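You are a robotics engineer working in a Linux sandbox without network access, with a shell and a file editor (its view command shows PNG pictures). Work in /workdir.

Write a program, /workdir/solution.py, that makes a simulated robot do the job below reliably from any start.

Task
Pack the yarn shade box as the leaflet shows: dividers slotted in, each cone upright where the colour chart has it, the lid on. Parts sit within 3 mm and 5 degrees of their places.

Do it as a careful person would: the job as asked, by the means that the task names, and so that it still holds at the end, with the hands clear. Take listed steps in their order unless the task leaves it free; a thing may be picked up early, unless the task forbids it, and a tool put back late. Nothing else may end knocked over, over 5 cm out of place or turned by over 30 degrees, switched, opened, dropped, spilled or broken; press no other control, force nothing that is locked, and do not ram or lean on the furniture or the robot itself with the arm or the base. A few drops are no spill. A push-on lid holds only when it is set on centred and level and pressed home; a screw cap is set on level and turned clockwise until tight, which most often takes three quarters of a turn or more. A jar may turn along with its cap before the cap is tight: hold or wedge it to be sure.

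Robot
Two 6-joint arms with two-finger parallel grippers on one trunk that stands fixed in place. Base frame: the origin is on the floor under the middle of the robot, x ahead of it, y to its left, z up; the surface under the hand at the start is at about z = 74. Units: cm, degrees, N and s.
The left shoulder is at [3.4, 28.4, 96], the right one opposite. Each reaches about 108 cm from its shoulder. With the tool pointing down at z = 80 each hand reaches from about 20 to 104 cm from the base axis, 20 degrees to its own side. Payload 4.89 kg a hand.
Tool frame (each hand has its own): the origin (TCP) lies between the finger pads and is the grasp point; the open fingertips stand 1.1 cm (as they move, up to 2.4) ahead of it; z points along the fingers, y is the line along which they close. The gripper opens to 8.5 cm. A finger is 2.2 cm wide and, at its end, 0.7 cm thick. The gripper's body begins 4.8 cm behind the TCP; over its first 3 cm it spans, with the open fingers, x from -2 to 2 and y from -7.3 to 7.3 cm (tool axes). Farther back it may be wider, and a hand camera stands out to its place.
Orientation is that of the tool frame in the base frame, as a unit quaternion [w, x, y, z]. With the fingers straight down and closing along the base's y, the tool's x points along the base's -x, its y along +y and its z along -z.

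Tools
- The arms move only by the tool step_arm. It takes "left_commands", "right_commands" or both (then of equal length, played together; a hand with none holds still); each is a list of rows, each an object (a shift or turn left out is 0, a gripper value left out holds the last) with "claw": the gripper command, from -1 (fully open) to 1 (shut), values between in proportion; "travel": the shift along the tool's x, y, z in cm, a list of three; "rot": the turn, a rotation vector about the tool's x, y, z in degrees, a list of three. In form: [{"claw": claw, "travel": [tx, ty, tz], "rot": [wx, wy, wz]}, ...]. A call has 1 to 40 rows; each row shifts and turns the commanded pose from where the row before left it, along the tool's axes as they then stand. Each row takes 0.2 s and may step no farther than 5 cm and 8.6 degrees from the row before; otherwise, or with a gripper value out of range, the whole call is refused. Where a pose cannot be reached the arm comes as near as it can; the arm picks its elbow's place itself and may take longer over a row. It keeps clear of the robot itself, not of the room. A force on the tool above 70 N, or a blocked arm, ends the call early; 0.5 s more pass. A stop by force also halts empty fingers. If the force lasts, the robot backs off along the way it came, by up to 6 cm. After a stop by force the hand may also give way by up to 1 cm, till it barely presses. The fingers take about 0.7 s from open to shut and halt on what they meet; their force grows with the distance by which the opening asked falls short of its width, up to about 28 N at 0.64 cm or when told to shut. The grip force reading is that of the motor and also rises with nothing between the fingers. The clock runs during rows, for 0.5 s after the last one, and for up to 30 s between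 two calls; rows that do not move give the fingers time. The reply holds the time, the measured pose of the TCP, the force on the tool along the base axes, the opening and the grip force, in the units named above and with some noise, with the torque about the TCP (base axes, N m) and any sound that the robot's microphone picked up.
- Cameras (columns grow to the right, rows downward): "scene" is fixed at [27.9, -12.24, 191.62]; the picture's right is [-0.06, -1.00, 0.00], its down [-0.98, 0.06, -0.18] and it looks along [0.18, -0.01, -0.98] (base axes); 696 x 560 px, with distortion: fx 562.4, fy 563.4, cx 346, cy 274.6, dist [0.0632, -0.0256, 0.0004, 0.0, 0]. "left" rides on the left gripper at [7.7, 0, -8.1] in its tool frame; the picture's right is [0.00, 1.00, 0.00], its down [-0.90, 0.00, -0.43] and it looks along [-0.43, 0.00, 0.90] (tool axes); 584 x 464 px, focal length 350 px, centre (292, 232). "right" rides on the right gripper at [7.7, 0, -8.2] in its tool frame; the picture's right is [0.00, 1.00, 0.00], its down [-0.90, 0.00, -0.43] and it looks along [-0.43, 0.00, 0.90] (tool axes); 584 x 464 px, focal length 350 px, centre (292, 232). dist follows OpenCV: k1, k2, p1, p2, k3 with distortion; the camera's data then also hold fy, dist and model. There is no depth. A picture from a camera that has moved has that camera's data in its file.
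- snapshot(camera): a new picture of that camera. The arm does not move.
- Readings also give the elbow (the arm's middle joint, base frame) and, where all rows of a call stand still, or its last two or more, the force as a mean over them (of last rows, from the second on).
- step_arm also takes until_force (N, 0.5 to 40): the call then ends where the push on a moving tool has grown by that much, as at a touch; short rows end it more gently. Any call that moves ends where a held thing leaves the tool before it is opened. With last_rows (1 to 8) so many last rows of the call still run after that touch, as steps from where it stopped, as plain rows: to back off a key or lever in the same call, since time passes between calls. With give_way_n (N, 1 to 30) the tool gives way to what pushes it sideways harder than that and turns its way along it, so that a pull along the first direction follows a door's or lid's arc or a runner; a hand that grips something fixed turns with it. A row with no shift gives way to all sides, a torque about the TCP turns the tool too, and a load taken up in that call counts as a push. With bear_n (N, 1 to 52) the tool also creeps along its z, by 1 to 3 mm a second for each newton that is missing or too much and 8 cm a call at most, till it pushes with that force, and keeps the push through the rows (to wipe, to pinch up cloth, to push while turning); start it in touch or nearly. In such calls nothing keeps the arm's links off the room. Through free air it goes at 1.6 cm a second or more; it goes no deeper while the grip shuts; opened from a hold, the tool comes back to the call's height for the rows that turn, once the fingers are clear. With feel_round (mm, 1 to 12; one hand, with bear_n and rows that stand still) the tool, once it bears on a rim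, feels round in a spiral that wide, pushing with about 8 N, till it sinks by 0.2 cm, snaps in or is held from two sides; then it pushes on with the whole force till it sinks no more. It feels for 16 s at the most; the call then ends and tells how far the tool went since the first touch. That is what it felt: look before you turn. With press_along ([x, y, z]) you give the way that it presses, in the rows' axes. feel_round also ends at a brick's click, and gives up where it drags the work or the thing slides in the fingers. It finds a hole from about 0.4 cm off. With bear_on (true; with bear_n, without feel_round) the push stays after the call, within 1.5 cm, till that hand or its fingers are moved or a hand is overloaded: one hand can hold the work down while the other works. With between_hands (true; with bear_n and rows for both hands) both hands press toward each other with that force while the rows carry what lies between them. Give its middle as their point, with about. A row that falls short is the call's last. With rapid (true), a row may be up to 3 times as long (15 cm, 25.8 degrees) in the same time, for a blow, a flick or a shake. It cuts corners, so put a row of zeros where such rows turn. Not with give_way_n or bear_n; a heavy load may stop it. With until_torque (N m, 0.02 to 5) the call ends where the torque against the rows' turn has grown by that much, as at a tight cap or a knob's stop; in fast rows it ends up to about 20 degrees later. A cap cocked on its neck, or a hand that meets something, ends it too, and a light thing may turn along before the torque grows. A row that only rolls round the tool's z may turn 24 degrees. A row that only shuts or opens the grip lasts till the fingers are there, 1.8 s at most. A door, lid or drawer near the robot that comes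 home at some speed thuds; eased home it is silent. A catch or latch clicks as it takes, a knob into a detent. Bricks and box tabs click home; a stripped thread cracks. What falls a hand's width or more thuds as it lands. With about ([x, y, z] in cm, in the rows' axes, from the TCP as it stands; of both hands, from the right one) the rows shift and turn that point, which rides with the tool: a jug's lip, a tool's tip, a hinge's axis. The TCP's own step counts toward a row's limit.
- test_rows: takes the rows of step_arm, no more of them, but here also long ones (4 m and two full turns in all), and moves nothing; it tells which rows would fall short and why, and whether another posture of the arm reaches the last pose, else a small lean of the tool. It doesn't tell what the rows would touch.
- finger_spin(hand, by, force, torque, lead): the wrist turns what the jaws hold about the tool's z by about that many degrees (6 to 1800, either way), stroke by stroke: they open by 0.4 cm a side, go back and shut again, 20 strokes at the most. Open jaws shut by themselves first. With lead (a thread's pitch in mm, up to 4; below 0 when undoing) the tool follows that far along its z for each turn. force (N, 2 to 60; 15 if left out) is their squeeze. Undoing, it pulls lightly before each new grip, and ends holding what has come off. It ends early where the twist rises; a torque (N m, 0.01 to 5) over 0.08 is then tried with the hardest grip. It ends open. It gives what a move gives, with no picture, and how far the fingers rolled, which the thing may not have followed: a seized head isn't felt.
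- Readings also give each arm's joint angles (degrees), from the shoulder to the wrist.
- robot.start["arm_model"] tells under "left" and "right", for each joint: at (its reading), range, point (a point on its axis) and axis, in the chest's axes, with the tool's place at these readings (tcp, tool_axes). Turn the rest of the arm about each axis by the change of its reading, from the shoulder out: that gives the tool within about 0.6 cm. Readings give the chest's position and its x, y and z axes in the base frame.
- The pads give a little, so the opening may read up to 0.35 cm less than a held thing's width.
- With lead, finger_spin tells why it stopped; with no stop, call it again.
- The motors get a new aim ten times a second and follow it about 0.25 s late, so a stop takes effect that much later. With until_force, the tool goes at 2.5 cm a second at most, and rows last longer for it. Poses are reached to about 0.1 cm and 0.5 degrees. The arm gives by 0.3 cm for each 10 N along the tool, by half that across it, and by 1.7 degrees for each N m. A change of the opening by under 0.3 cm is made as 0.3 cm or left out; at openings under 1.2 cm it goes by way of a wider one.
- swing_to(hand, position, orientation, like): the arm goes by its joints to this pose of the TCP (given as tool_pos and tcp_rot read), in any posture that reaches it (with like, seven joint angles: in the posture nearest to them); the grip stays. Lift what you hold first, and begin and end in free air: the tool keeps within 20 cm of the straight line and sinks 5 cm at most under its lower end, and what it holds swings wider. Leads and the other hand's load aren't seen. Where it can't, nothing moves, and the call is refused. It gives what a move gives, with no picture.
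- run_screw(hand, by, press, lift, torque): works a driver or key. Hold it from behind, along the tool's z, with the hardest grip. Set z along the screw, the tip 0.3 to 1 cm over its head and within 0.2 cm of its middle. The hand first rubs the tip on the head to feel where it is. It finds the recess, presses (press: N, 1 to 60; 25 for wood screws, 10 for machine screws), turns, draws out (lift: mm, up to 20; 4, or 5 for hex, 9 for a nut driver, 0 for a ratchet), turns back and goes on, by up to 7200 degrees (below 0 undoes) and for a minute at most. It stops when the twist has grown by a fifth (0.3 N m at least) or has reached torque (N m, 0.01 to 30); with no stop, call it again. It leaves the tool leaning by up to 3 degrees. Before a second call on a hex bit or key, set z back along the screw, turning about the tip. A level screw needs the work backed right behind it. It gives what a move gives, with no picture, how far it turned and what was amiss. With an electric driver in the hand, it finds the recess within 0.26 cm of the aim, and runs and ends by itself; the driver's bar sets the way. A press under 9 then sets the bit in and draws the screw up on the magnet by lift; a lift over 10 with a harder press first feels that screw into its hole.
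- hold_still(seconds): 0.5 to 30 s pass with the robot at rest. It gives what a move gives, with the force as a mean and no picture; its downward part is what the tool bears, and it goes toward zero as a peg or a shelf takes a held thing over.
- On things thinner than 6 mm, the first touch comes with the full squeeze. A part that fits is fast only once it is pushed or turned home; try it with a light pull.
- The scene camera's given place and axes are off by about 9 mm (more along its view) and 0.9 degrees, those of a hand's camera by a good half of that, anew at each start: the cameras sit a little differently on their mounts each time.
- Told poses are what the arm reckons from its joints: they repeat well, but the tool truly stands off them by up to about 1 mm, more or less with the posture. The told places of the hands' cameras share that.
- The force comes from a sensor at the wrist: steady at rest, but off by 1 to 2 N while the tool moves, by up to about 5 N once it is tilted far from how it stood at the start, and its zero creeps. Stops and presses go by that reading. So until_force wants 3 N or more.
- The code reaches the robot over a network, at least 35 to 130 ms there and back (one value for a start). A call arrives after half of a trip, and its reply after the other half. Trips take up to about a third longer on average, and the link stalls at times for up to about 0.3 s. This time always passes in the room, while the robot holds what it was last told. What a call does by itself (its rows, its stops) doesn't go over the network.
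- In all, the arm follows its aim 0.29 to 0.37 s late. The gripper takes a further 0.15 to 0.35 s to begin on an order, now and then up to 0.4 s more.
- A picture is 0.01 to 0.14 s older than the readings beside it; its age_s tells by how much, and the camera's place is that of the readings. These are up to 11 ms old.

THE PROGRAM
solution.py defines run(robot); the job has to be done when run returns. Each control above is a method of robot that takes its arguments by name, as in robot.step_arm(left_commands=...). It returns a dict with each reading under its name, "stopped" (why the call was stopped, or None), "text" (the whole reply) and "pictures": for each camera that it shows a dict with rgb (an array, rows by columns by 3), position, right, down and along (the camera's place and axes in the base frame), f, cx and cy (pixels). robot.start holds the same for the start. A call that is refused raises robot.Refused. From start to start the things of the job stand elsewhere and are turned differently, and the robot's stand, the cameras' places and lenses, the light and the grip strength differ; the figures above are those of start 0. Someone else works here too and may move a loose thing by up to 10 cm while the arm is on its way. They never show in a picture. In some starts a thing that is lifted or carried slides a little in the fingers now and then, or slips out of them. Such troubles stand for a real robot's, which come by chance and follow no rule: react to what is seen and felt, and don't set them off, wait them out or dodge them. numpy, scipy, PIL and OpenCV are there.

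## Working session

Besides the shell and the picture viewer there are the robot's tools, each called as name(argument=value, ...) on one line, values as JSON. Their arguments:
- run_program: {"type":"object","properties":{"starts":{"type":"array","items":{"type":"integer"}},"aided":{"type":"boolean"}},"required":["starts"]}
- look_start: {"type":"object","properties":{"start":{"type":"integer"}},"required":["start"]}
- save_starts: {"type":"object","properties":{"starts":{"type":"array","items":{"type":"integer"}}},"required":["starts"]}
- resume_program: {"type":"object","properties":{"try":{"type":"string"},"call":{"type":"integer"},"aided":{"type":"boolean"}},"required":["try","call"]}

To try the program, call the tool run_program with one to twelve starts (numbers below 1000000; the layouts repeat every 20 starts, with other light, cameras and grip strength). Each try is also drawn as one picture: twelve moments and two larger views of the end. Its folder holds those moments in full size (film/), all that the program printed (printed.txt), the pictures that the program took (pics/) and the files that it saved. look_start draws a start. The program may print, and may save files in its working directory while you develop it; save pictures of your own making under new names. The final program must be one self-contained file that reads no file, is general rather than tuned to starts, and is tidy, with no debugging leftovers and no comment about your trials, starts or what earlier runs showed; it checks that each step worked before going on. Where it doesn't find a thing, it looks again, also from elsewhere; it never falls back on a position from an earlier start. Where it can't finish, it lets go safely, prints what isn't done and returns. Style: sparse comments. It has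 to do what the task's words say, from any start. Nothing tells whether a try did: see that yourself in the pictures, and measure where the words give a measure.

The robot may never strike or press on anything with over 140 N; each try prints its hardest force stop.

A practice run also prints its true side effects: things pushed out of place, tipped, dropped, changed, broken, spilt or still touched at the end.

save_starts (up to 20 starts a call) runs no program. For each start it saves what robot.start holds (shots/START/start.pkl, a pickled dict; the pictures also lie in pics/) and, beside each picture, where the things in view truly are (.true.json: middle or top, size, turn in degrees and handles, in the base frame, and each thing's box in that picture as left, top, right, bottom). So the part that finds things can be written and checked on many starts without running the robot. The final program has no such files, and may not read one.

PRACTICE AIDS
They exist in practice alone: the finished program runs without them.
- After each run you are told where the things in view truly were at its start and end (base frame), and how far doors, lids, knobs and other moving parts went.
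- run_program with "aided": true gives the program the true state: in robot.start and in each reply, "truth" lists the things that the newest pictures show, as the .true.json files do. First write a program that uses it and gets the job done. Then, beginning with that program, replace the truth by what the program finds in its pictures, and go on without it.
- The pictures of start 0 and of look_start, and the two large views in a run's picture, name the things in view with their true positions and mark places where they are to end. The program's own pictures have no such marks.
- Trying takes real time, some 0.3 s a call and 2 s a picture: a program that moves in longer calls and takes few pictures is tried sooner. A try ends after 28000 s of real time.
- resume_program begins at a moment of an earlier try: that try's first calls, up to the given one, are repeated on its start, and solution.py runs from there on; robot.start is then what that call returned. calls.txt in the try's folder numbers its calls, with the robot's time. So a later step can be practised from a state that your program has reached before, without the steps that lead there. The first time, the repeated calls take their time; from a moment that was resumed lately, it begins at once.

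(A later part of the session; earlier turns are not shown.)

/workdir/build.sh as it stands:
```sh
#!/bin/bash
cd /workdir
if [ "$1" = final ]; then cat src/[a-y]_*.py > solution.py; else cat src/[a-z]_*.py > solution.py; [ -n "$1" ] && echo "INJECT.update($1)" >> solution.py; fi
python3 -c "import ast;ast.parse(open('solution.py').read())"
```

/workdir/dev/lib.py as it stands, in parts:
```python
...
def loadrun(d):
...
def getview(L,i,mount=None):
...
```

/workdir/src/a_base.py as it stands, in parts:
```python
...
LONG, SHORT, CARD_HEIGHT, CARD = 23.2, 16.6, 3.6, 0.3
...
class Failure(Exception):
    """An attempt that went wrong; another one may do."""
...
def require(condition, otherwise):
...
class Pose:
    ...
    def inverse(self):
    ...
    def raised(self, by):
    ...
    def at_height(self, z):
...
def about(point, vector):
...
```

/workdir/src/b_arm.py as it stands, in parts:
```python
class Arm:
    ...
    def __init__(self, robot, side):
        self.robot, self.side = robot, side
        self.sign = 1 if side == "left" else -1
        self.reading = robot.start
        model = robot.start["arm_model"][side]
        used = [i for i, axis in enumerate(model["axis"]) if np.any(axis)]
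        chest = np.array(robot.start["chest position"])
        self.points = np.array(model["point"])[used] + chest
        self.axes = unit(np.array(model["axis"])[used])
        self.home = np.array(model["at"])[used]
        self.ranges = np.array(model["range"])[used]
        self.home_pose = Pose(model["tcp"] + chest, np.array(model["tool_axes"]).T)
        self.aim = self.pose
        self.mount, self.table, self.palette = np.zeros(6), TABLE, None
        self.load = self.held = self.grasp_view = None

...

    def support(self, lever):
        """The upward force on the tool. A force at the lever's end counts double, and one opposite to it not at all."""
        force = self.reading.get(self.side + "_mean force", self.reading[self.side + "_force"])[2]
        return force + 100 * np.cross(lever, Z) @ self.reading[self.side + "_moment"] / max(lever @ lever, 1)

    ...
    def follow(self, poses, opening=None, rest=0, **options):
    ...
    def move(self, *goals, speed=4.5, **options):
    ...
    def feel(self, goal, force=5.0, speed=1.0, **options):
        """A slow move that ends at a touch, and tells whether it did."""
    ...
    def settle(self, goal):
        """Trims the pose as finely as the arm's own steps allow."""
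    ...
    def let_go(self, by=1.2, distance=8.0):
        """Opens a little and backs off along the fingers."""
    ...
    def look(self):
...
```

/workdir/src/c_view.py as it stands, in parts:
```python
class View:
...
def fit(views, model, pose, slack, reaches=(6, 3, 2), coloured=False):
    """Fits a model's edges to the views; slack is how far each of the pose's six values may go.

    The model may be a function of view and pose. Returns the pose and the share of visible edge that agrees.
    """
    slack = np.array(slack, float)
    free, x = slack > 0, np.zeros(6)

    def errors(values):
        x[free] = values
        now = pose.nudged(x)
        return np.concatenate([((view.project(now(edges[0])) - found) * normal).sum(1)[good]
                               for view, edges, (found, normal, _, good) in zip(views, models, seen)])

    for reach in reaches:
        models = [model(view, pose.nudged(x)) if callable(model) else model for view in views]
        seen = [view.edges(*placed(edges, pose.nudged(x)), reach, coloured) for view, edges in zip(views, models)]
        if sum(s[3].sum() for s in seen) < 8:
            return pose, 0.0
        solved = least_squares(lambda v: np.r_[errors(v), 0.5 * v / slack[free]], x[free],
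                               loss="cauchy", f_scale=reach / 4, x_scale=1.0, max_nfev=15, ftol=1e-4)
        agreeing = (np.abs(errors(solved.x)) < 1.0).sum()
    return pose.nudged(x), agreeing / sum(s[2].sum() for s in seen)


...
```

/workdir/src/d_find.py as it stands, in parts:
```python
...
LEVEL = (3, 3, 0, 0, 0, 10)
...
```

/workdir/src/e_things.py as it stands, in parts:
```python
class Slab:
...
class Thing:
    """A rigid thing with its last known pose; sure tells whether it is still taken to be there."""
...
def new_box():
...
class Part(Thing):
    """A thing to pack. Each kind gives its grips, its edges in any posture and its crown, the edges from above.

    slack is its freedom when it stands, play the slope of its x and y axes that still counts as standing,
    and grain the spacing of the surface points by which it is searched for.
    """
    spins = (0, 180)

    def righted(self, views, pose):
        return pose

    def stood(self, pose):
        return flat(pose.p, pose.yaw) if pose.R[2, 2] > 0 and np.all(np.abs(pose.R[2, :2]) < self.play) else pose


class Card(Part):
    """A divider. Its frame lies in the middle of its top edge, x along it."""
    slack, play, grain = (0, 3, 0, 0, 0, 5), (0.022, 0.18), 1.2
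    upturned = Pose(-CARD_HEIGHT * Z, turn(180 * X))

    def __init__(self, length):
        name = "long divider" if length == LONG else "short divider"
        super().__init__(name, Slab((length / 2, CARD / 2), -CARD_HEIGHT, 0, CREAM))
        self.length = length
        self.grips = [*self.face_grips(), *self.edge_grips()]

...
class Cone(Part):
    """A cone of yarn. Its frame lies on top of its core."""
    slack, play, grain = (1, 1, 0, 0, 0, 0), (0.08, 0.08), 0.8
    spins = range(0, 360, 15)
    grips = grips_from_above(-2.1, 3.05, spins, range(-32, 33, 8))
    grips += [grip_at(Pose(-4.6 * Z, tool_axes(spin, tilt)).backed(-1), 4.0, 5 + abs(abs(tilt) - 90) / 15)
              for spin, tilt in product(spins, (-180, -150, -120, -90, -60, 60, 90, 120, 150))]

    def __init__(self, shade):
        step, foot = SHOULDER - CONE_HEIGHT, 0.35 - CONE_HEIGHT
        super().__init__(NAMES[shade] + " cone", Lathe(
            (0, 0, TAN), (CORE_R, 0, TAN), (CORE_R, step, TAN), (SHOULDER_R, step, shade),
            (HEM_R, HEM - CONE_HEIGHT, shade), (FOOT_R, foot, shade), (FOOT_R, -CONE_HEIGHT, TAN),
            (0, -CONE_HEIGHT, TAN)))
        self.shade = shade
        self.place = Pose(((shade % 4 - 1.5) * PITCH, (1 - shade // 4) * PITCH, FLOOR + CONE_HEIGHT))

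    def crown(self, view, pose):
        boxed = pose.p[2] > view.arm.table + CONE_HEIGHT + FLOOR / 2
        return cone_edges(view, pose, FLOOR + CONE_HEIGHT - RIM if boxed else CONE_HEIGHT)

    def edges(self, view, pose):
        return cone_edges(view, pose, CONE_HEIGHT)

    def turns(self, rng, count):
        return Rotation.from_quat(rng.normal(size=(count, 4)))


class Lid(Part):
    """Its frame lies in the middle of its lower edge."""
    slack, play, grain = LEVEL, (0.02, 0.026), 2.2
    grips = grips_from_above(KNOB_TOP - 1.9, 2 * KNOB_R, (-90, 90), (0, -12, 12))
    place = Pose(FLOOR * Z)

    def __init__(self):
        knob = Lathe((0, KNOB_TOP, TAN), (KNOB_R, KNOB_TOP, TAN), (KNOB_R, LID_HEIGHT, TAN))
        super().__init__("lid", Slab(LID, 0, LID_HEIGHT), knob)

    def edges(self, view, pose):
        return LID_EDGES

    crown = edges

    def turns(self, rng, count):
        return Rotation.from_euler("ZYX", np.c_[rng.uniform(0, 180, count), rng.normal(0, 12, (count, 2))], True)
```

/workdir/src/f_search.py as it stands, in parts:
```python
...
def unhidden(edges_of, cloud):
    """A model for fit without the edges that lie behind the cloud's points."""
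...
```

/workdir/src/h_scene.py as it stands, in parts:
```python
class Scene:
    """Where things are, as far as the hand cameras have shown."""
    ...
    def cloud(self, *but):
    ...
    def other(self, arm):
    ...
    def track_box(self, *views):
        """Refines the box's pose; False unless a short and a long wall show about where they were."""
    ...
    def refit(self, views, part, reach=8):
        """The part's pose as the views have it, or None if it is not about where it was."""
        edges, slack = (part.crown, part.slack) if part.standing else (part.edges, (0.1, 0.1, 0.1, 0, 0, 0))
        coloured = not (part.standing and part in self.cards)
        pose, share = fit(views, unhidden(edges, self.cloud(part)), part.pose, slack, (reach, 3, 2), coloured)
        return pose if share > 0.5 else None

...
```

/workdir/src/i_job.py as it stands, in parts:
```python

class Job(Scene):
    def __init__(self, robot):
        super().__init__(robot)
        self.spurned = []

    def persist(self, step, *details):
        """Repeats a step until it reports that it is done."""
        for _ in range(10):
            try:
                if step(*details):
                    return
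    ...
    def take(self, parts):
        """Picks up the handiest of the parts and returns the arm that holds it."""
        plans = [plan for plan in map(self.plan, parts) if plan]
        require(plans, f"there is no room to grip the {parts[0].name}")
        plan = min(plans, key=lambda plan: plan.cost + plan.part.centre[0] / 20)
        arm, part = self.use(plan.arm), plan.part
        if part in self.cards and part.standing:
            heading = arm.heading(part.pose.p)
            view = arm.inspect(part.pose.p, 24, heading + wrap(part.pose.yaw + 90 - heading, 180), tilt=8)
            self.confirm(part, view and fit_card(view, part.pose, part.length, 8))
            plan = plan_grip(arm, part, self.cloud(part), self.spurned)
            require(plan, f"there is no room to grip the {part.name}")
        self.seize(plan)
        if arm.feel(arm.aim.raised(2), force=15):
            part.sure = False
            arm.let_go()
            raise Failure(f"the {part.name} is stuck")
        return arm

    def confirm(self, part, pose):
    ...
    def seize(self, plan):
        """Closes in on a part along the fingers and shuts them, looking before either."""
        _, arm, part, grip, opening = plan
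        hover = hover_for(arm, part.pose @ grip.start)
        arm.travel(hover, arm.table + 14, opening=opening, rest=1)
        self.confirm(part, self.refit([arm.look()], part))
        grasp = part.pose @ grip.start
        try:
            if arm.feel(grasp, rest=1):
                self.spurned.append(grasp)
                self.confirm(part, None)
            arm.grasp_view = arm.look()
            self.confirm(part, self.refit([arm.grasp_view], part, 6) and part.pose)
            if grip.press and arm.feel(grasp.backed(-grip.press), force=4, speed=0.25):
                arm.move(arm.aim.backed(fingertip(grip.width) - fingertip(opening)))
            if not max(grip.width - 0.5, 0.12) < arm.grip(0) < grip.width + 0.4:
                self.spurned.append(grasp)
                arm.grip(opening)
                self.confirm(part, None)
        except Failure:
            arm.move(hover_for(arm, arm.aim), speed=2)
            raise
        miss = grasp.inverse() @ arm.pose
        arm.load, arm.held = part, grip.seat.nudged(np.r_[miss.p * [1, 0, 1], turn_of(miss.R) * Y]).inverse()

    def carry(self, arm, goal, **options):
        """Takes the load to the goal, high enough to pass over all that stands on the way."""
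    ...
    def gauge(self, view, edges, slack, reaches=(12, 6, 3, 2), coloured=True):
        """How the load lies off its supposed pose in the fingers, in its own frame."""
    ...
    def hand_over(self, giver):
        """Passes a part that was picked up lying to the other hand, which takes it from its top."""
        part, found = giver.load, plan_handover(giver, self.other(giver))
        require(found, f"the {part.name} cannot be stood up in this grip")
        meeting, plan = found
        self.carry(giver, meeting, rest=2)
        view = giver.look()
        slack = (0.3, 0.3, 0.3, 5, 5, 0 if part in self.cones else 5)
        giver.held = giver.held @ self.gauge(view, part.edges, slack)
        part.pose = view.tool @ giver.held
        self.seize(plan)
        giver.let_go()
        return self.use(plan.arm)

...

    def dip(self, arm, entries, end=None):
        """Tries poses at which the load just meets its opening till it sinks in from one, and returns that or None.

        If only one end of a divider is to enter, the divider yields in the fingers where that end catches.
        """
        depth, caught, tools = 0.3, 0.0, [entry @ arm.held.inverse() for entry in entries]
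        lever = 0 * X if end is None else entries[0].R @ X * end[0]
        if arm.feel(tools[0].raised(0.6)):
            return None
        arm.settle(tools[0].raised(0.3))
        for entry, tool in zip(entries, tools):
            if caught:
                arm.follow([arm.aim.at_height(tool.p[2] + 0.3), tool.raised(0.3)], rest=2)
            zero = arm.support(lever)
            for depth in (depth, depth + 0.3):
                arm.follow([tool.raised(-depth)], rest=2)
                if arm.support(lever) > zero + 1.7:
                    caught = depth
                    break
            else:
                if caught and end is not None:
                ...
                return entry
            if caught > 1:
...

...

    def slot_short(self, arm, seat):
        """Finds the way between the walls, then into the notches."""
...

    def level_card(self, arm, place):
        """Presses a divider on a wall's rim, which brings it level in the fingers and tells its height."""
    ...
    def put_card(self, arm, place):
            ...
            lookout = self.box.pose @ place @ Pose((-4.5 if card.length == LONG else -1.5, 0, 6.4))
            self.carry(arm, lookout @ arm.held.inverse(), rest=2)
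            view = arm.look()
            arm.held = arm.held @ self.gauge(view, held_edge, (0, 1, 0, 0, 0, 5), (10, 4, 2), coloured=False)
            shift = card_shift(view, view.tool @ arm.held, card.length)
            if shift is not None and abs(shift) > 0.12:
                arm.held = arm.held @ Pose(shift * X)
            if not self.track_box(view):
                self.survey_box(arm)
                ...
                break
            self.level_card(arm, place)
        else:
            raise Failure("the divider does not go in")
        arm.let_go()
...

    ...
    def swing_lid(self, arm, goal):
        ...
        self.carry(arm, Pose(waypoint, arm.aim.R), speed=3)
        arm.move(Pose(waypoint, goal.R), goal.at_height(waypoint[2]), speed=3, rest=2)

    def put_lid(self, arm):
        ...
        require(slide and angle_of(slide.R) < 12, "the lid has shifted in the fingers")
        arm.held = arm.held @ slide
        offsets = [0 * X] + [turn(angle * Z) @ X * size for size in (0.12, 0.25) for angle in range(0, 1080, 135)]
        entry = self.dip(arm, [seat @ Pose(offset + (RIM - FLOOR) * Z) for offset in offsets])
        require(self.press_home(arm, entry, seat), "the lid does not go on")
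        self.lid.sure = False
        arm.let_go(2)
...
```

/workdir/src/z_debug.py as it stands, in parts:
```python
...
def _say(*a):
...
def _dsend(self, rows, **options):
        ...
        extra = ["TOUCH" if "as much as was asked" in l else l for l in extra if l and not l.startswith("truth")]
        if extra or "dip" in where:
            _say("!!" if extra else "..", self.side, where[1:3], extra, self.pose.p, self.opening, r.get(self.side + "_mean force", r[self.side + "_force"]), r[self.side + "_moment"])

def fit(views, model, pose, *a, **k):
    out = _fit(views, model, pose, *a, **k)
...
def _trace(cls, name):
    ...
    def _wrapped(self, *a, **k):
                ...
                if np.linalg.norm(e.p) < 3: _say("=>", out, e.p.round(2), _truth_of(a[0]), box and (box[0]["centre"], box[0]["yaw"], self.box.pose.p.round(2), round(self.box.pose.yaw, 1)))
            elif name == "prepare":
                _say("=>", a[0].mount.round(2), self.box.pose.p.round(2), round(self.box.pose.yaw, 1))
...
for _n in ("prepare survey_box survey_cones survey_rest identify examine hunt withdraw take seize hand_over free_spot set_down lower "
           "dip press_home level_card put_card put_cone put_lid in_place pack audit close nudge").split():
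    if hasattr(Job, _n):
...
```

```bash
cd /workdir; cat dev/ease.py dev/brief.py; ls runs | tail -12; grep -n "dip" runs/013_start3/log.txt | cut -c1-210 | sed -n 1,60p
```

```text
import sys,re
for run in sys.argv[1:]:
    print(run); cur=None; name=''
    for l in open(f'/workdir/runs/{run}/log.txt'):
        if re.search(r' put_(card|lid) ',l): print(' ',l.strip()[:70])
        if re.search(r'^ *[0-9.]+ +dip ',l): cur=[]
        elif cur is not None and ('..' in l or '!!' in l):
            m=re.findall(r'\[([-0-9., e]+)\]',l); p=[float(x) for x in m[0].split()]; f=[float(x) for x in m[1].split(',')]; mo=[float(x) for x in m[2].split(',')]
            cur.append('%.1f:%.1f/%.2f'%(p[2],f[2],(mo[0]**2+mo[1]**2)**.5))
        elif cur is not None: print('     ',' '.join(cur),'OK' if '=> P' in l else 'FAIL'); cur=None
import sys,re
# condensed log: retries, recoveries, final errors
for run in sys.argv[1:]:
    lines=open(f'/workdir/runs/{run}/log.txt').read().split('\n'); print('==',run)
    for k,l in enumerate(lines):
        if re.search(r'Trying again|While letting|Leaving|Stopped|Not in place|is packed|INJECT|Traceback|Error|lid_slide| (examine|hand_over|set_down|level_card|nudge|survey_box) |=> [a-z]+ (cone|divider) |=> lid ',l) or ('!!' in l and 'TOUCH' not in l): print(k,re.sub(' +',' ',l)[:210])
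        m=re.search(r'fit gauge \S+ ([0-9.]+) \[([^\]]*)\] \[([^\]]*)\]',l)
        if m and (max(abs(float(x)) for x in m.group(2).split())>.25 or max(abs(float(x)) for x in m.group(3).split())>2.5 or float(m.group(1))<.6): print(k,re.sub(' +',' ',l)[:150])
        if re.search(r'=> False \[',l): print(k,re.sub(' +',' ',l)[:150])
009_start16
009_start17
009_start18
009_start19
010_start0
010_start1
011_start1
012_start1
013_start1
013_start2
013_start3
013_start5
21:  94.4     dip right [P[63.04 -8.13 82.82][ 3.1 -3.1 90.1],P[62.94 -8.13 82.82][ 3.1 -3.1 90.1],P[63.14 -8.13 82.82][ 3.1 -3.1 90.1],P[62.84 -8.13 82.82][ 3.1 -3.1 90.1]] [-11.6   0.   -3.6]
24:  98.2       .. right ['dip', 'slot_long'] [] [63.   -8.21 82.83] 0.29 [0.24, -0.21, 0.35] [-0.02, 0.02, -0.01]
25:  99.5       .. right ['dip', 'slot_long'] [] [63.02 -8.2  82.46] 0.29 [-0.04, -0.31, 0.34] [0.04, -0.03, -0.01]
27:  99.5     dip right [P[63.04 -8.2  81.51][ 2.  -2.  90.1],P[62.99 -8.2  81.51][ 2.  -2.  90.3],P[63.08 -8.2  81.51][ 2.  -2.  89.8],P[62.94 -8.2  81.51][ 2.  -2.  90.6]] [11.6  0.  -3.6]
30: 102.9       .. right ['dip', 'slot_long'] [] [63.08 -8.31 81.47] 0.29 [-0.02, -0.61, 1.34] [0.09, -0.02, 0.0]
31: 104.2       .. right ['dip', 'slot_long'] [] [63.1  -8.3  81.16] 0.29 [0.04, -0.43, 0.58] [0.05, 0.04, 0.01]
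52: 140.0     dip right [P[57.41 -8.16 82.82][ 3.1 -3.1 90.2],P[57.31 -8.16 82.82][ 3.1 -3.1 90.2],P[57.51 -8.16 82.82][ 3.1 -3.1 90.2],P[57.21 -8.16 82.82][ 3.1 -3.1 90.2]] [-11.6   0.   -3.6]
57: 146.5       .. right ['dip', 'slot_long'] [] [57.43 -8.18 83.79] 0.29 [0.32, 1.16, 2.19] [-0.23, -0.01, 0.04]
58: 148.0       .. right ['dip', 'slot_long'] [] [57.31 -8.24 84.31] 0.29 [-0.13, -0.57, 0.13] [0.02, -0.05, -0.01]
59: 149.3       .. right ['dip', 'slot_long'] [] [57.36 -8.21 83.75] 0.29 [0.0, 0.63, 2.18] [-0.16, -0.03, 0.01]
60: 150.8       .. right ['dip', 'slot_long'] [] [57.54 -8.21 84.3 ] 0.29 [-0.06, -0.12, 0.42] [0.0, -0.03, -0.03]
61: 152.0       .. right ['dip', 'slot_long'] [] [57.54 -8.2  83.74] 0.29 [-0.13, 0.32, 1.24] [-0.07, -0.04, 0.01]
62: 153.3       .. right ['dip', 'slot_long'] [] [57.56 -8.17 83.59] 0.29 [-0.1, 2.09, 4.93] [-0.3, -0.01, -0.01]
63: 154.8       .. right ['dip', 'slot_long'] [] [57.22 -8.2  84.27] 0.29 [-0.08, -0.27, 0.28] [0.05, 0.01, -0.01]
64: 156.1       .. right ['dip', 'slot_long'] [] [57.25 -8.15 83.52] 0.29 [-0.07, 1.04, 2.95] [-0.27, 0.02, -0.01]
65: 157.5       .. right ['dip', 'slot_long'] [] [57.63 -8.27 84.3 ] 0.29 [-0.15, -0.25, 0.33] [0.0, -0.01, -0.02]
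66: 158.8       .. right ['dip', 'slot_long'] [] [57.67 -8.21 83.49] 0.29 [0.31, 0.93, 2.48] [-0.26, 0.07, -0.03]
67: 160.3       .. right ['dip', 'slot_long'] [] [57.45 -8.14 84.25] 0.29 [0.02, -0.31, 0.34] [0.04, -0.01, -0.01]
68: 161.6       .. right ['dip', 'slot_long'] [] [57.44 -8.12 83.4 ] 0.29 [-0.07, 0.02, 1.22] [-0.07, -0.02, -0.01]
69: 163.0       .. right ['dip', 'slot_long'] [] [57.36 -8.13 84.26] 0.29 [0.0, -0.23, 0.46] [0.02, 0.03, -0.01]
70: 164.3       .. right ['dip', 'slot_long'] [] [57.35 -8.13 83.39] 0.29 [0.24, 0.04, 0.5] [-0.03, 0.03, 0.0]
71: 165.6       .. right ['dip', 'slot_long'] [] [57.36 -8.15 83.07] 0.29 [-0.24, -0.29, 0.36] [0.01, -0.06, 0.0]
73: 165.6     dip right [P[57.31 -8.23 81.51][ 2.  -2.  90.2],P[57.26 -8.23 81.51][ 2.  -2.  90.4],P[57.36 -8.23 81.51][ 2.  -2.  89.9],P[57.21 -8.23 81.51][ 2.  -2.  90.7]] [11.6  0.  -3.6]
76: 169.0       .. right ['dip', 'slot_long'] [] [57.36 -8.38 82.39] 0.29 [0.13, -1.13, 1.27] [0.05, 0.05, 0.02]
77: 170.3       .. right ['dip', 'slot_long'] [] [57.38 -8.39 82.24] 0.29 [-0.16, -2.6, 4.27] [0.4, 0.08, 0.03]
78: 171.8       .. right ['dip', 'slot_long'] [] [57.29 -8.36 82.94] 0.29 [0.15, -0.07, 0.24] [0.0, 0.02, -0.02]
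79: 173.1       .. right ['dip', 'slot_long'] [] [57.29 -8.39 82.18] 0.29 [-0.6, -2.36, 4.52] [0.47, -0.05, 0.02]
80: 174.5       .. right ['dip', 'slot_long'] [] [57.37 -8.38 82.97] 0.29 [-0.5, -0.15, -0.02] [0.02, 0.04, -0.05]
81: 175.8       .. right ['dip', 'slot_long'] [] [57.38 -8.41 82.12] 0.29 [-0.25, -1.42, 2.43] [0.3, 0.04, -0.01]
82: 177.3       .. right ['dip', 'slot_long'] [] [57.27 -8.37 82.93] 0.29 [-0.41, -0.57, 0.24] [0.07, -0.05, 0.0]
83: 178.6       .. right ['dip', 'slot_long'] [] [57.24 -8.39 82.06] 0.29 [-0.19, -1.02, 1.46] [0.11, -0.01, 0.03]
84: 179.8       .. right ['dip', 'slot_long'] [] [57.24 -8.38 81.88] 0.29 [-0.3, -1.94, 3.41] [0.39, -0.02, 0.02]
85: 181.3       .. right ['dip', 'slot_long'] [] [57.44 -8.35 82.94] 0.29 [-0.24, -0.15, 0.55] [-0.04, -0.03, -0.03]
86: 182.6       .. right ['dip', 'slot_long'] [] [57.41 -8.36 81.82] 0.29 [0.18, -0.91, 2.64] [0.38, 0.0, 0.0]
87: 184.1       .. right ['dip', 'slot_long'] [] [57.34 -8.44 82.97] 0.29 [0.16, 0.03, 0.67] [-0.04, 0.02, 0.0]
88: 185.3       .. right ['dip', 'slot_long'] [] [57.35 -8.43 81.8 ] 0.29 [0.0, 0.0, 1.98] [-0.22, -0.1, 0.01]
89: 186.6       .. right ['dip', 'slot_long'] [] [57.35 -8.43 81.79] 0.29 [-1.51, -0.67, 7.94] [-0.27, -0.1, -0.01]
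```

```bash
cd /workdir; sed -n 88,100p runs/013_start3/log.txt | cut -c1-220; python3 - <<'E'
import pickle
L=pickle.load(open('runs/013_start3/log.pkl','rb'))
for c in L['calls']:
    if 183<c['time']<215: print(c['time'],c['right_tool_pos'],c.get('right_mean force'),c['right_force'],c['right_moment'])
L=pickle.load(open('runs/013_start1/log.pkl','rb'))
print()
n=0
for a,b,c in zip(L['calls'],L['calls'][1:],L['calls'][2:]):
    for s in ('left','right'):
        if a[s+'_grip_width']-b[s+'_grip_width']>0.7 and b[s+'_grip_force']>10:
            print(s,b[s+'_grip_width'],a[s+'_force'][2],b[s+'_force'][2],c[s+'_force'][2], a.get(s+'_mean force'))
E
```

```text
 185.3       .. right ['dip', 'slot_long'] [] [57.35 -8.43 81.8 ] 0.29 [0.0, 0.0, 1.98] [-0.22, -0.1, 0.01]
 186.6       .. right ['dip', 'slot_long'] [] [57.35 -8.43 81.79] 0.29 [-1.51, -0.67, 7.94] [-0.27, -0.1, -0.01]
 186.6     press_home right None P[57.41 -7.98 78.41][ 0.   0.  90.2]
 186.6       => False
 186.6     level_card right P[ 0.   -2.85  4.4 ][  0.   0. 180.]
 191.1       !! right ['move', 'feel'] ['TOUCH'] [51.51 -8.03 85.44] 0.56 [-1.0, -0.4, 0.3] [0.12, 0.34, -0.02]
 193.6     fit gauge [v27] 0.95 [-0.   -0.08 -0.  ] [ 0.  -0.  -0.3] 
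 193.6     fit track_box [v27] 0.04 [ 0.   -0.31  0.  ] [0.  0.  0.2] [59.95 -7.97 74.01]
 193.6     survey_box right
 211.9     fit gauge [v32] 0.90 [ 0.  0. -0.] [ 0.  -0.   0.1] 
 211.9     fit track_box [v32] 0.04 [0.02 0.46 0.  ] [ 0.   0.  -2.8] [ 61.68 -16.63  74.01]
 211.9     survey_box right
 221.2     fit gauge [v34] 0.90 [0.   0.01 0.  ] [-0.  -0.   0.2] 
184.1 [57.34, -8.44, 82.97] [0.16, 0.03, 0.67] [0.2, 0.1, 0.8] [-0.04, 0.02, 0.0]
185.3 [57.35, -8.43, 81.8] [0.0, 0.0, 1.98] [0.5, 0.0, 2.3] [-0.22, -0.1, 0.01]
186.6 [57.35, -8.43, 81.79] [-1.51, -0.67, 7.94] [-1.6, -0.6, 8.5] [-0.27, -0.1, -0.01]
189.5 [51.53, -8.08, 86.35] None [-1.0, -0.6, 2.2] [0.17, 0.43, 0.0]
191.1 [51.51, -8.03, 85.44] None [-1.0, -0.4, 0.3] [0.12, 0.34, -0.02]
193.6 [57.46, -12.55, 88.5] [-0.16, 0.03, 0.06] [0.1, -0.5, 0.6] [0.05, 0.04, -0.01]
198.2 [59.97, -7.84, 112.47] None [0.5, -0.5, 0.0] [0.05, 0.06, -0.04]
200.6 [59.79, -2.91, 114.28] None [0.1, -0.6, 0.9] [0.06, 0.0, -0.02]
203.9 [59.89, -31.97, 114.36] None [0.3, 0.1, 0.2] [-0.03, 0.03, -0.01]
207.7 [56.69, 9.78, 114.04] None [0.2, -0.6, 0.4] [0.07, 0.03, -0.01]
211.9 [58.3, -21.85, 88.45] [-1.93, -1.94, 5.33] [-2.2, -1.4, 5.5] [-0.23, 0.14, -0.07]

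right 0.27 0.0 0.2 -0.3 None
right 0.27 0.6 0.5 -0.3 None
right 0.27 0.0 -0.2 -0.3 None
right 0.27 0.9 0.5 -1.1 None
right 0.27 0.1 0.1 -0.3 None
left 3.12 0.1 0.1 -0.6 None
left 3.12 0.2 0.6 -0.7 None
left 3.15 -0.3 -0.2 -0.7 None
left 3.15 0.3 -0.2 -0.6 None
left 3.15 0.2 0.2 -0.9 None
left 3.12 0.3 0.4 -0.5 None
left 3.12 0.6 0.1 -0.2 None
left 3.12 0.3 0.2 -0.2 None
left 3.12 -0.5 0.6 -1.4 None
left 3.15 0.6 0.5 -1.6 None
left 3.12 0.5 -0.7 -0.8 None
left 3.15 0.2 0.3 -0.1 None
right 2.55 -0.3 -0.6 -2.7 None
```

```bash
cd /workdir; python3 - <<'E'
import re
def sub(path, a, b, n=1):
    s=open(path).read(); assert s.count(a)>=1, (path,a); open(path,'w').write(s.replace(a,b,n))

sub('src/c_view.py','''        solved = least_squares(lambda v: np.r_[errors(v), 0.5 * v / slack[free]], x[free],
                               loss="cauchy", f_scale=reach / 4, x_scale=1.0, max_nfev=15, ftol=1e-4)
''','''        stiffness = 0.1 * np.sqrt(sum(s[3].sum() for s in seen)) / slack[free]
        solved = least_squares(lambda v: np.r_[tamed(errors(v), reach / 4), stiffness * v], x[free],
                               x_scale=1.0, max_nfev=15, ftol=1e-4)
''')
sub('src/c_view.py','''def fit(views''','''def tamed(errors, scale):
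    """Residuals whose squares follow Cauchy's loss."""
    return np.copysign(scale * np.sqrt(np.log1p((errors / scale) ** 2)), errors)


def fit(views''')

sub('src/h_scene.py','''        pose, share = fit(views, unhidden(edges, self.cloud(part)), part.pose, slack, (reach, 3, 2), coloured)
        return''','''        model = unhidden(edges, self.cloud(part))
        pose, share = max((fit(views, model, part.pose, slack, (first, 3, 2), coloured) for first in (3, reach)),
                          key=lambda found: found[1])
        return''')

s=open('src/i_job.py').read()
a=s.index('    def dip('); b=s.index('    def slot_short(')
s=s[:a]+'''    def dip(self, arm, entries):
        """Tries poses at which the load just meets its opening till it sinks in from one, and returns that or None."""
        depth, caught, tools = 0.3, False, [entry @ arm.held.inverse() for entry in entries]
        if arm.feel(tools[0].raised(0.6)):
            return None
        arm.settle(tools[0].raised(0.3))
        for entry, tool in zip(entries, tools):
            if caught:
                arm.follow([arm.aim.at_height(tool.p[2] + 0.3), tool.raised(0.3)], rest=2)
            zero = arm.support()
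            for depth in (depth, depth + 0.3):
                arm.follow([tool.raised(-depth)], rest=2)
                caught = arm.support() > zero + 1.7
                if caught:
                    break
            if not caught or depth > 1:
                return None if caught else entry
        return None

    def feed_end(self, arm, level, side, tilt):
        """Rocks one end of a long divider onto the rim and wipes it across its groove till it drops in.

        While that end is caught, the divider turns in the fingers. Returns the shift that worked, or None.
        """
        entry = level @ about(np.array([side * LONG / 2, 0, -CARD_HEIGHT]), side * tilt * Y)
        lever, above, spring = level.R @ X * side * LONG / 2, (entry @ arm.held.inverse()).raised(0.4), 0.0
        if arm.feel(above):
            return None
        arm.settle(above)
        zero = arm.support(lever)
        for x, y in WIPES:
            shift = Pose((-side * x, y, 0))
            for rock in side * np.array([0, 1.5, 3]):
                arm.follow([entry @ shift @ about(-CARD_HEIGHT * Z, rock * Y) @ arm.held.inverse()], rest=2)
                if arm.support(lever) > zero + 1.7:
                    arm.held, spring = arm.held @ about(-Z, -rock * Y), side * 0.7
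                    break
            else:
                arm.held = arm.held @ about(-Z, spring * Y)
                return shift
        return None

    def press_home(self, arm, entry, seat):
        """Lowers a load that has entered its opening; True if it arrives at its seat."""
        if not entry:
            return False
        goal = entry.at_height(seat.p[2]) @ arm.held.inverse()
        arm.feel(goal.raised(-0.8), force=8, speed=0.4)
        return arm.pose.p[2] < goal.p[2] + 0.7

    def slot_long(self, arm, seat):
        """Feeds one end into its groove, then the other."""
        level = seat.raised(CARD_HEIGHT)
        for side, tilt, onward in ((-1, 2.0, -0.12), (1, -3.5, 0.05)):
            shift = self.feed_end(arm, level, side, tilt)
            if not shift:
                return False
            level = level @ shift @ Pose(onward * X)
        arm.move(level.raised(-0.8) @ arm.held.inverse(), speed=0.3)
        return self.press_home(arm, level, seat)

'''+s[b:]
s=s.replace('''

class Job(Scene):''','''

# Shifts of a divider's end in search of its groove: back from the wall, and along it.
WIPES = [*product([0.0], (0, 0.1, 0.2, 0.05, -0.1, -0.2, -0.3)), *product([0.12], (-0.15, 0, 0.15, 0.3, 0.4, 0, -0.4))]


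class Job(Scene):''',1)
s=s.replace('''        if arm.feel(arm.aim.raised(2), force=15):
            part.sure = False
            arm.let_go()
            raise Failure(f"the {part.name} is stuck")
        return arm
''','''        self.hoist(arm, 2)
        return arm

    def hoist(self, arm, by):
        """Lifts the load. If it sticks or brings something up with it, it is left where it was."""
        start, part = arm.aim, arm.load
        if arm.feel(start.raised(by), force=15, rest=4) or arm.tare - arm.support() > part.weight + 1.3:
            arm.feel(start, force=8)
            part.sure = False
            arm.let_go()
            raise Failure(f"the {part.name} is stuck")
''')
s=s.replace('''            if arm.feel(grasp, rest=1):
                self.spurned.append(grasp)
                self.confirm(part, None)
            arm.grasp_view = arm.look()
''','''            if arm.feel(grasp, rest=3):
                self.spurned.append(grasp)
                self.confirm(part, None)
            arm.grasp_view, arm.tare = arm.look(), arm.support()
''')
s=s.replace('''        view = giver.look()
        slack = (0.3, 0.3, 0.3, 5, 5, 0 if part in self.cones else 5)
        giver.held = giver.held @ self.gauge(view, part.edges, slack)
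        part.pose = view.tool @ giver.held
''','')
s=s.replace('''            if shift is not None and abs(shift) > 0.12:
                arm.held = arm.held @ Pose(shift * X)
''','''            if shift is not None:
                arm.held = arm.held @ Pose(shift * X * (0.5 if abs(shift) < 0.2 else 1))
''')
s=s.replace('''            self.carry(arm, lookout @ arm.held.inverse(), rest=2)
            view = arm.look()
''','''            self.carry(arm, lookout @ arm.held.inverse(), rest=3)
            view, arm.tare = arm.look(), arm.support() + card.weight
''')
s=s.replace('''                break
            self.level_card(arm, place)
''','''                break
            self.hoist(arm, seat.p[2] + 6.4 - card.pose.p[2])
            self.level_card(arm, place)
''')
s=s.replace('''        require(self.press_home(arm, entry, seat), "the lid does not go on")
''','''        if not self.press_home(arm, entry, seat):
            self.hoist(arm, seat.p[2] + 7.5 - self.lid.pose.p[2])
            raise Failure("the lid does not go on")
''')
s=s.replace('''        arm.held = arm.held @ slide
        offsets''','''        arm.held, arm.tare = arm.held @ slide, arm.support() + self.lid.weight
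        offsets''')
s=s.replace('goal.at_height(waypoint[2]), speed=3, rest=2)','goal.at_height(waypoint[2]), speed=3, rest=3)')
open('src/i_job.py','w').write(s)

sub('src/b_arm.py','def support(self, lever):','def support(self, lever=0 * X):')
sub('src/b_arm.py','self.load = self.held = self.grasp_view = None','self.load = self.held = self.grasp_view = self.tare = None')
sub('src/e_things.py','slack, play, grain = (0, 3, 0, 0, 0, 5), (0.022, 0.18), 1.2','slack, play, grain, weight = (0, 3, 0, 0, 0, 5), (0.022, 0.18), 1.2, 0.3')
sub('src/e_things.py','slack, play, grain = (1, 1, 0, 0, 0, 0), (0.08, 0.08), 0.8','slack, play, grain, weight = (1, 1, 0, 0, 0, 0), (0.08, 0.08), 0.8, 0.7')
sub('src/e_things.py','slack, play, grain = LEVEL, (0.02, 0.026), 2.2','slack, play, grain, weight = LEVEL, (0.02, 0.026), 2.2, 2.3')
sub('src/e_things.py','''    and grain the spacing of the surface points by which it is searched for.''','''    grain the spacing of the surface points by which it is searched for, and weight is in newtons.''')
sub('src/z_debug.py','"dip press_home','"dip feed_end hoist press_home')
sub('src/z_debug.py','if extra or "dip" in where:','if extra or "dip" in where or "feed_end" in where or "hoist" in where:')
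sub('src/z_debug.py','''            elif name == "prepare":''','''            elif name == "hoist":
                _say("=> weight %.2f" % (a[0].tare - a[0].support()), a[0].load.name)
            elif name == "prepare":''')
sub('dev/ease.py',"+dip '","+(dip|feed_end) '")
E
cat dev/lib.py | head -60; cat dev/t29.py
```

```text
import sys,glob,json,pickle,time,os
sys.path.insert(0,'/workdir/dev')
for f in sorted(glob.glob('/workdir/src/[a-y]_*.py')): exec(compile(open(f).read(),f,'exec'))
from mont import mont
np.set_printoptions(suppress=True,linewidth=200,precision=3)
class FakeArm:
    def __init__(s,pose,opening,mount=None,table=74.0): s.pose=pose;s.opening=opening;s.mount=np.zeros(6) if mount is None else np.array(mount);s.table=table
CAM=Pose([7.7,0,-8.2],np.array([[0,1,0],[-.903,0,-.43],[-.43,0,.903]]).T)
def mkview(pic,opening=8.5,mount=None):
    told=Pose(pic['position'], np.array([pic[k] for k in ("right","down","along")]).T)
    return View(pic,FakeArm(told@CAM.inverse(),opening,mount))
def draw(v,items=(),gain=1.0,mask=True):
    im=np.clip(v.rgb[...,::-1]*gain,0,255).astype(np.uint8).copy()
    if mask:
        c,_=cv2.findContours(v.clear,cv2.RETR_LIST,cv2.CHAIN_APPROX_SIMPLE); cv2.drawContours(im,c,-1,(255,0,255),1)
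    for P in items:
        for u in np.atleast_2d(v.project(P)):
            if abs(u).max()<5000: cv2.circle(im,(int(u[0]*16),int(u[1]*16)),10,(0,0,255),-1,cv2.LINE_AA,4)
    return im
def loadrun(d):
    d=d if d.startswith('runs') else 'runs/'+d
    L=pickle.load(open(d+'/log.pkl','rb'))
    files=sorted(f for f in glob.glob(d+'/pics/*.png') if not os.path.basename(f).startswith('000_'))
    files.sort(key=lambda f:int(os.path.basename(f).split('_')[0]))
    for m,f in zip(L['views'],files): m['file']=f
    assert len(files)==len(L['views']),(len(files),len(L['views']))
    return L
def getview(L,i,mount=None):
    m=L['views'][i]; pic=json.load(open(m['file'][:-3]+'json')); pic['rgb']=cv2.imread(m['file'])[...,::-1]
    a=FakeArm(Pose(*m['tool']),m['opening'],m['mount'] if mount is None else mount,m['table']); a.side=m['side']
    return View(pic,a)
from lib import *
ims=[]
L=loadrun(sys.argv[1]); name=sys.argv[2]
for i in map(int,sys.argv[3:]):
    v=getview(L,i); m=L['views'][i]; n=L['views'][i+1]
    c=Cone(NAMES.index(name)); box=Pose(*m['things'][0][3])
    P=Pose(*[t for t in n['things'] if t[0]==name+' cone'][0][3])
    im=draw(v,[],1.3); u=v.project(P.p).astype(int); x0,y0=max(u[0]-90,0),max(u[1]-110,0)
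    for pose in (None,P):
        a=cv2.resize(im[y0:y0+180,x0:x0+180],None,fx=3,fy=3,interpolation=cv2.INTER_CUBIC)
        if pose:
            for q in (v.project(pose(c.crown(v,pose)[0]))-[x0,y0]+.5)*3: cv2.circle(a,(int(q[0]),int(q[1])),2,(0,0,255),-1)
        ims.append(a)
cv2.imwrite('dev/a.png',np.vstack([np.hstack(ims[0::2]),np.hstack(ims[1::2])]))
```

```bash
cd /workdir; cat > dev/t30.py <<'E'
from lib import *
def scene_at(m):
    S=Scene.__new__(Scene); S.box,S.rack,S.lid=new_box(),Thing("rack", Slab((5, 6.8), 0, 1.6)),Lid()
    S.cards=[Card(l) for l in (LONG,LONG,SHORT,SHORT,SHORT)]; S.cones=[Cone(s) for s in range(12)]; S.parts=[*S.cards,*S.cones,S.lid]
    class A: load=None
    S.left=S.right=A; S.rng=np.random.default_rng(0)
    return S
def load_state(S,m):
    for t,(n,sure,packed,p) in zip((S.box,S.rack,*S.parts),m['things']): t.sure,t.packed,t.pose=sure,packed,p and Pose(*p)
if __name__=='__main__':
  S=scene_at(None)
  for run in sys.argv[1:]:
    L=loadrun(run); out=[]
    for i,m in enumerate(L['views'][:-1]):
        if m['where'][0]=='put_cone' and m['opening']>3.8:
            load_state(S,m); v=getview(L,i)
            c=min(S.cones,key=lambda c:np.linalg.norm(c.pose.p-v.tool.p))
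            S.track_box(v); c.pose=S.box.pose@c.place
            model=unhidden(c.crown,S.cloud(c))
            fs=[fit([v],model,c.pose,c.slack,(f,3,2),True) for f in (3,12)]
            tr=[t for t in m['truth'] or [] if 'cone' in t['name']]
            t=min(tr,key=lambda t:np.linalg.norm(t['centre']-c.centre))
            p,s=max(fs,key=lambda f:f[1])
            out.append('%s %.2f/%.2f e%.2f'%(c.name[:4],fs[0][1],fs[1][1],np.linalg.norm((p.p-t['centre'])[:2])))
    print(run,'; '.join(out))
E
python3 dev/t30.py 013_start1 013_start2 013_start5 009_start16 009_start17 009_start18
```

```text
013_start1 red  0.90/0.90 e0.08; oran 0.95/0.95 e0.08; yell 0.77/0.77 e0.05; gree 0.90/0.90 e0.05; teal 0.87/0.87 e0.03; blue 0.92/0.92 e0.02; purp 0.95/0.93 e0.03; pink 0.81/0.84 e0.04; brow 0.90/0.92 e0.05; grey 0.85/0.82 e0.04; blac 0.82/0.82 e5.70; whit 0.77/0.77 e5.76
013_start2 red  0.87/0.85 e0.06; oran 0.83/0.83 e0.05; yell 0.77/0.77 e0.14; gree 0.85/0.87 e0.06; teal 0.90/0.90 e0.06; blue 0.89/0.89 e0.07; purp 0.95/0.95 e0.08; pink 0.76/0.76 e0.07; brow 0.94/0.94 e0.04; grey 0.81/0.53 e0.08; grey 0.76/0.52 e0.02; grey 0.89/0.89 e0.12; grey 0.85/0.54 e0.04; grey 0.82/0.56 e0.04; grey 0.84/0.54 e0.03; grey 0.77/0.53 e0.05; grey 0.74/0.52 e0.07; grey 0.84/0.54 e0.02; grey 0.76/0.54 e0.07; blac 0.81/0.82 e5.62
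013_start5 red  0.97/0.97 e0.07; oran 0.98/0.98 e0.07; yell 0.92/0.90 e0.08; gree 0.79/0.75 e0.13; teal 0.97/0.97 e0.07; blue 0.92/0.92 e0.09; purp 0.90/0.90 e0.11; pink 0.81/0.83 e0.05; brow 0.90/0.87 e0.12; grey 0.82/0.81 e0.04; blac 0.86/0.86 e5.63; whit 0.91/0.91 e5.78
009_start16 
009_start17 
009_start18 
```

```bash
cd /workdir; ./build.sh
```

```text
(no output)
```

run_program(starts=[3,8,12,0], aided=true)

```text
start 3: the program ran to its end; ended at 850 s after 470 calls; force stops 0; side effects: none; picture: runs/014_start3/film.png
truly, at the start (base frame, cm): shade box middle [60.1, -8.0, 76.2], turned -90.0 degrees; long divider middle [51.6, -37.2, 76.4], turned -91.0 degrees; long divider middle [54.6, -37.3, 76.4], turned -91.0 degrees; short divider middle [42.6, -37.0, 76.4], turned -91.0 degrees; short divider middle [45.6, -37.1, 76.4], turned -91.0 degrees; short divider middle [48.6, -37.2, 76.4], turned -91.0 degrees; sample cone middle [58.0, 40.9, 77.0], turned -96.0 degrees; sample cone middle [54.6, 13.4, 77.0], turned 151.0 degrees; sample cone middle [65.3, 18.1, 77.0], turned -53.0 degrees; sample cone middle [53.4, 31.5, 77.0], turned -104.0 degrees; sample cone middle [80.7, 42.0, 77.0], turned -122.0 degrees; sample cone middle [75.9, 4.3, 77.0], turned 156.0 degrees; sample cone middle [63.3, 25.1, 77.0], turned -95.0 degrees; sample cone middle [42.8, 6.2, 77.0], turned -175.0 degrees; sample cone middle [47.9, 23.0, 77.0], turned 151.0 degrees; sample cone middle [77.7, 13.4, 77.0], turned -9.0 degrees
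truly, at the end (base frame, cm): shade box middle [60.2, -8.1, 76.2], turned -90.0 degrees; long divider middle [63.1, -8.1, 76.6], turned 90.0 degrees; long divider middle [57.4, -8.1, 76.6], turned 90.0 degrees; short divider middle [60.3, -8.1, 76.6], turned 0.0 degrees; short divider middle [60.3, -13.8, 76.6], turned 0.0 degrees; sample cone middle [65.9, -11.0, 77.8], turned -66.0 degrees; sample cone middle [66.0, -16.7, 77.8], turned -149.0 degrees; sample cone middle [60.2, -11.0, 77.8], turned -124.0 degrees; sample cone middle [60.3, -16.6, 77.8], turned -108.0 degrees; sample cone middle [54.5, -5.2, 77.8], turned -23.0 degrees; sample cone middle [54.5, -11.1, 77.8], turned -65.0 degrees; sample cone middle [54.5, -16.8, 77.8], turned 31.0 degrees; box lid middle [60.2, -8.1, 79.3], turned -90.0 degrees; strip rack middle [49.6, -37.2, 74.8], turned -90.0 degrees
4 retries; The box is packed.

start 8: the program ran to its end; ended at 779 s after 422 calls; force stops 0; side effects: none; picture: runs/014_start8/film.png
truly, at the start (base frame, cm): shade box middle [59.8, -7.3, 76.2], turned -97.0 degrees; long divider middle [54.9, -40.2, 76.4], turned -103.0 degrees; long divider middle [57.8, -40.9, 76.4], turned -103.0 degrees; short divider middle [46.1, -38.2, 76.4], turned -103.0 degrees; short divider middle [49.1, -38.9, 76.4], turned -103.0 degrees; short divider middle [52.0, -39.5, 76.4], turned -103.0 degrees; sample cone middle [45.8, 11.4, 77.0], turned 52.0 degrees; sample cone middle [50.9, 45.2, 77.0], turned 123.0 degrees; sample cone middle [78.3, -3.5, 77.0], turned 128.0 degrees; sample cone middle [72.7, 14.0, 77.0], turned -91.0 degrees; sample cone middle [79.9, 23.2, 77.0], turned -101.0 degrees; sample cone middle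 [72.9, 28.6, 77.0], turned -80.0 degrees; sample cone middle [71.2, 46.4, 77.0], turned -116.0 degrees; sample cone middle [66.7, 10.4, 77.0], turned -91.0 degrees; sample cone middle [57.2, 32.5, 77.0], turned 148.0 degrees; sample cone middle [54.2, 17.6, 77.0], turned -143.0 degrees
truly, at the end (base frame, cm): shade box middle [59.2, -7.5, 76.2], turned -97.0 degrees; long divider middle [62.1, -7.9, 76.6], turned 83.0 degrees; long divider middle [56.4, -7.2, 76.6], turned 83.0 degrees; short divider middle [59.2, -7.5, 76.6], turned -7.0 degrees; short divider middle [58.6, -13.2, 76.6], turned -6.0 degrees; sample cone middle [64.6, -11.0, 77.8], turned 121.0 degrees; sample cone middle [63.9, -16.7, 77.8], turned -128.0 degrees; sample cone middle [59.5, -4.7, 77.8], turned -116.0 degrees; sample cone middle [58.9, -10.3, 77.8], turned -167.0 degrees; sample cone middle [58.3, -16.0, 77.8], turned -52.0 degrees; sample cone middle [53.9, -4.1, 77.8], turned -164.0 degrees; sample cone middle [53.2, -9.7, 77.8], turned 165.0 degrees; sample cone middle [52.5, -15.3, 77.8], turned 105.0 degrees; box lid middle [59.1, -7.5, 79.3], turned 83.0 degrees; strip rack middle [52.0, -39.5, 74.8], turned -103.0 degrees
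1 retries; The box is packed.

start 12: the program ran to its end; ended at 768 s after 421 calls; force stops 0; side effects: none; picture: runs/014_start12/film.png
truly, at the start (base frame, cm): shade box middle [63.1, -12.2, 76.2], turned -167.0 degrees; long divider middle [54.7, -43.1, 76.4], turned -84.0 degrees; long divider middle [57.7, -42.8, 76.4], turned -84.0 degrees; short divider middle [45.7, -44.0, 76.4], turned -84.0 degrees; short divider middle [48.7, -43.7, 76.4], turned -84.0 degrees; short divider middle [51.7, -43.4, 76.4], turned -84.0 degrees; sample cone middle [67.6, 9.2, 77.0], turned 40.0 degrees; sample cone middle [48.6, 38.0, 77.0], turned -54.0 degrees; sample cone middle [47.1, 15.6, 77.0], turned 8.0 degrees; sample cone middle [58.2, 28.7, 77.0], turned -166.0 degrees; sample cone middle [75.5, 34.9, 77.0], turned 55.0 degrees; sample cone middle [55.4, 13.1, 77.0], turned -54.0 degrees; sample cone middle [79.7, 8.1, 77.0], turned -58.0 degrees; sample cone middle [55.0, 5.2, 77.0], turned 139.0 degrees; sample cone middle [73.0, 26.7, 77.0], turned -36.0 degrees; sample cone middle [64.8, 36.5, 77.0], turned -37.0 degrees
truly, at the end (base frame, cm): shade box middle [63.1, -12.4, 76.2], turned -167.0 degrees; long divider middle [63.7, -15.2, 76.6], turned 13.0 degrees; long divider middle [62.4, -9.6, 76.6], turned 13.0 degrees; short divider middle [68.6, -11.1, 76.6], turned 103.0 degrees; short divider middle [63.1, -12.4, 76.6], turned 103.0 degrees; short divider middle [57.5, -13.7, 76.6], turned 103.0 degrees; sample cone middle [72.8, -16.0, 77.8], turned 23.0 degrees; sample cone middle [67.2, -17.3, 77.8], turned -101.0 degrees; sample cone middle [61.6, -18.6, 77.8], turned -39.0 degrees; sample cone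 middle [56.1, -19.9, 77.8], turned -168.0 degrees; sample cone middle [71.4, -10.5, 77.8], turned -52.0 degrees; sample cone middle [65.9, -11.8, 77.8], turned -70.0 degrees; sample cone middle [60.3, -13.0, 77.8], turned -75.0 degrees; sample cone middle [54.8, -14.4, 77.8], turned 137.0 degrees; sample cone middle [70.2, -4.9, 77.8], turned -23.0 degrees; sample cone middle [64.6, -6.2, 77.8], turned -99.0 degrees
2 retries; The box is packed.

start 0: the program ran to its end; ended at 704 s after 390 calls; force stops 0; side effects: none; picture: runs/014_start0/film.png
truly, at the start (base frame, cm): shade box middle [59.3, -5.9, 76.2], turned -112.0 degrees; long divider middle [44.8, -34.7, 76.4], turned -91.0 degrees; long divider middle [47.8, -34.7, 76.4], turned -91.0 degrees; short divider middle [35.8, -34.5, 76.4], turned -91.0 degrees; short divider middle [38.8, -34.6, 76.4], turned -91.0 degrees; short divider middle [41.8, -34.6, 76.4], turned -91.0 degrees; sample cone middle [60.8, 27.5, 77.0], turned 13.0 degrees; sample cone middle [65.1, 20.5, 77.0], turned 109.0 degrees; sample cone middle [69.7, 29.9, 77.0], turned 127.0 degrees; sample cone middle [43.9, 35.5, 77.0], turned 120.0 degrees; sample cone middle [36.5, 17.3, 77.0], turned -157.0 degrees; sample cone middle [36.6, -3.8, 77.0], turned 83.0 degrees; sample cone middle [39.6, 3.9, 77.0], turned -167.0 degrees; sample cone middle [55.9, 17.9, 77.0], turned -26.0 degrees; sample cone middle [44.2, 17.7, 77.0], turned -75.0 degrees; sample cone middle [68.4, 40.5, 77.0], turned 131.0 degrees
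truly, at the end (base frame, cm): shade box middle [59.2, -5.9, 76.2], turned -112.0 degrees; long divider middle [61.9, -7.0, 76.6], turned 68.0 degrees; long divider middle [56.6, -4.8, 76.6], turned 68.0 degrees; short divider middle [61.3, -0.7, 76.6], turned -22.0 degrees; short divider middle [59.2, -5.9, 76.6], turned -22.0 degrees; short divider middle [57.0, -11.2, 76.6], turned -22.0 degrees; sample cone middle [67.7, -0.1, 77.8], turned 21.0 degrees; sample cone middle [65.6, -5.5, 77.8], turned 101.0 degrees; sample cone middle [63.4, -10.7, 77.8], turned 89.0 degrees; sample cone middle [61.3, -15.8, 77.8], turned 38.0 degrees; sample cone middle [60.3, -3.2, 77.8], turned 106.0 degrees; sample cone middle [58.1, -8.5, 77.8], turned -174.0 degrees; sample cone middle [56.1, -13.7, 77.8], turned -3.0 degrees; sample cone middle [57.2, 4.1, 77.8], turned -127.0 degrees; sample cone middle [55.0, -1.1, 77.8], turned 78.0 degrees; sample cone middle [52.9, -6.3, 77.8], turned 120.0 degrees
0 retries; The box is packed.
```

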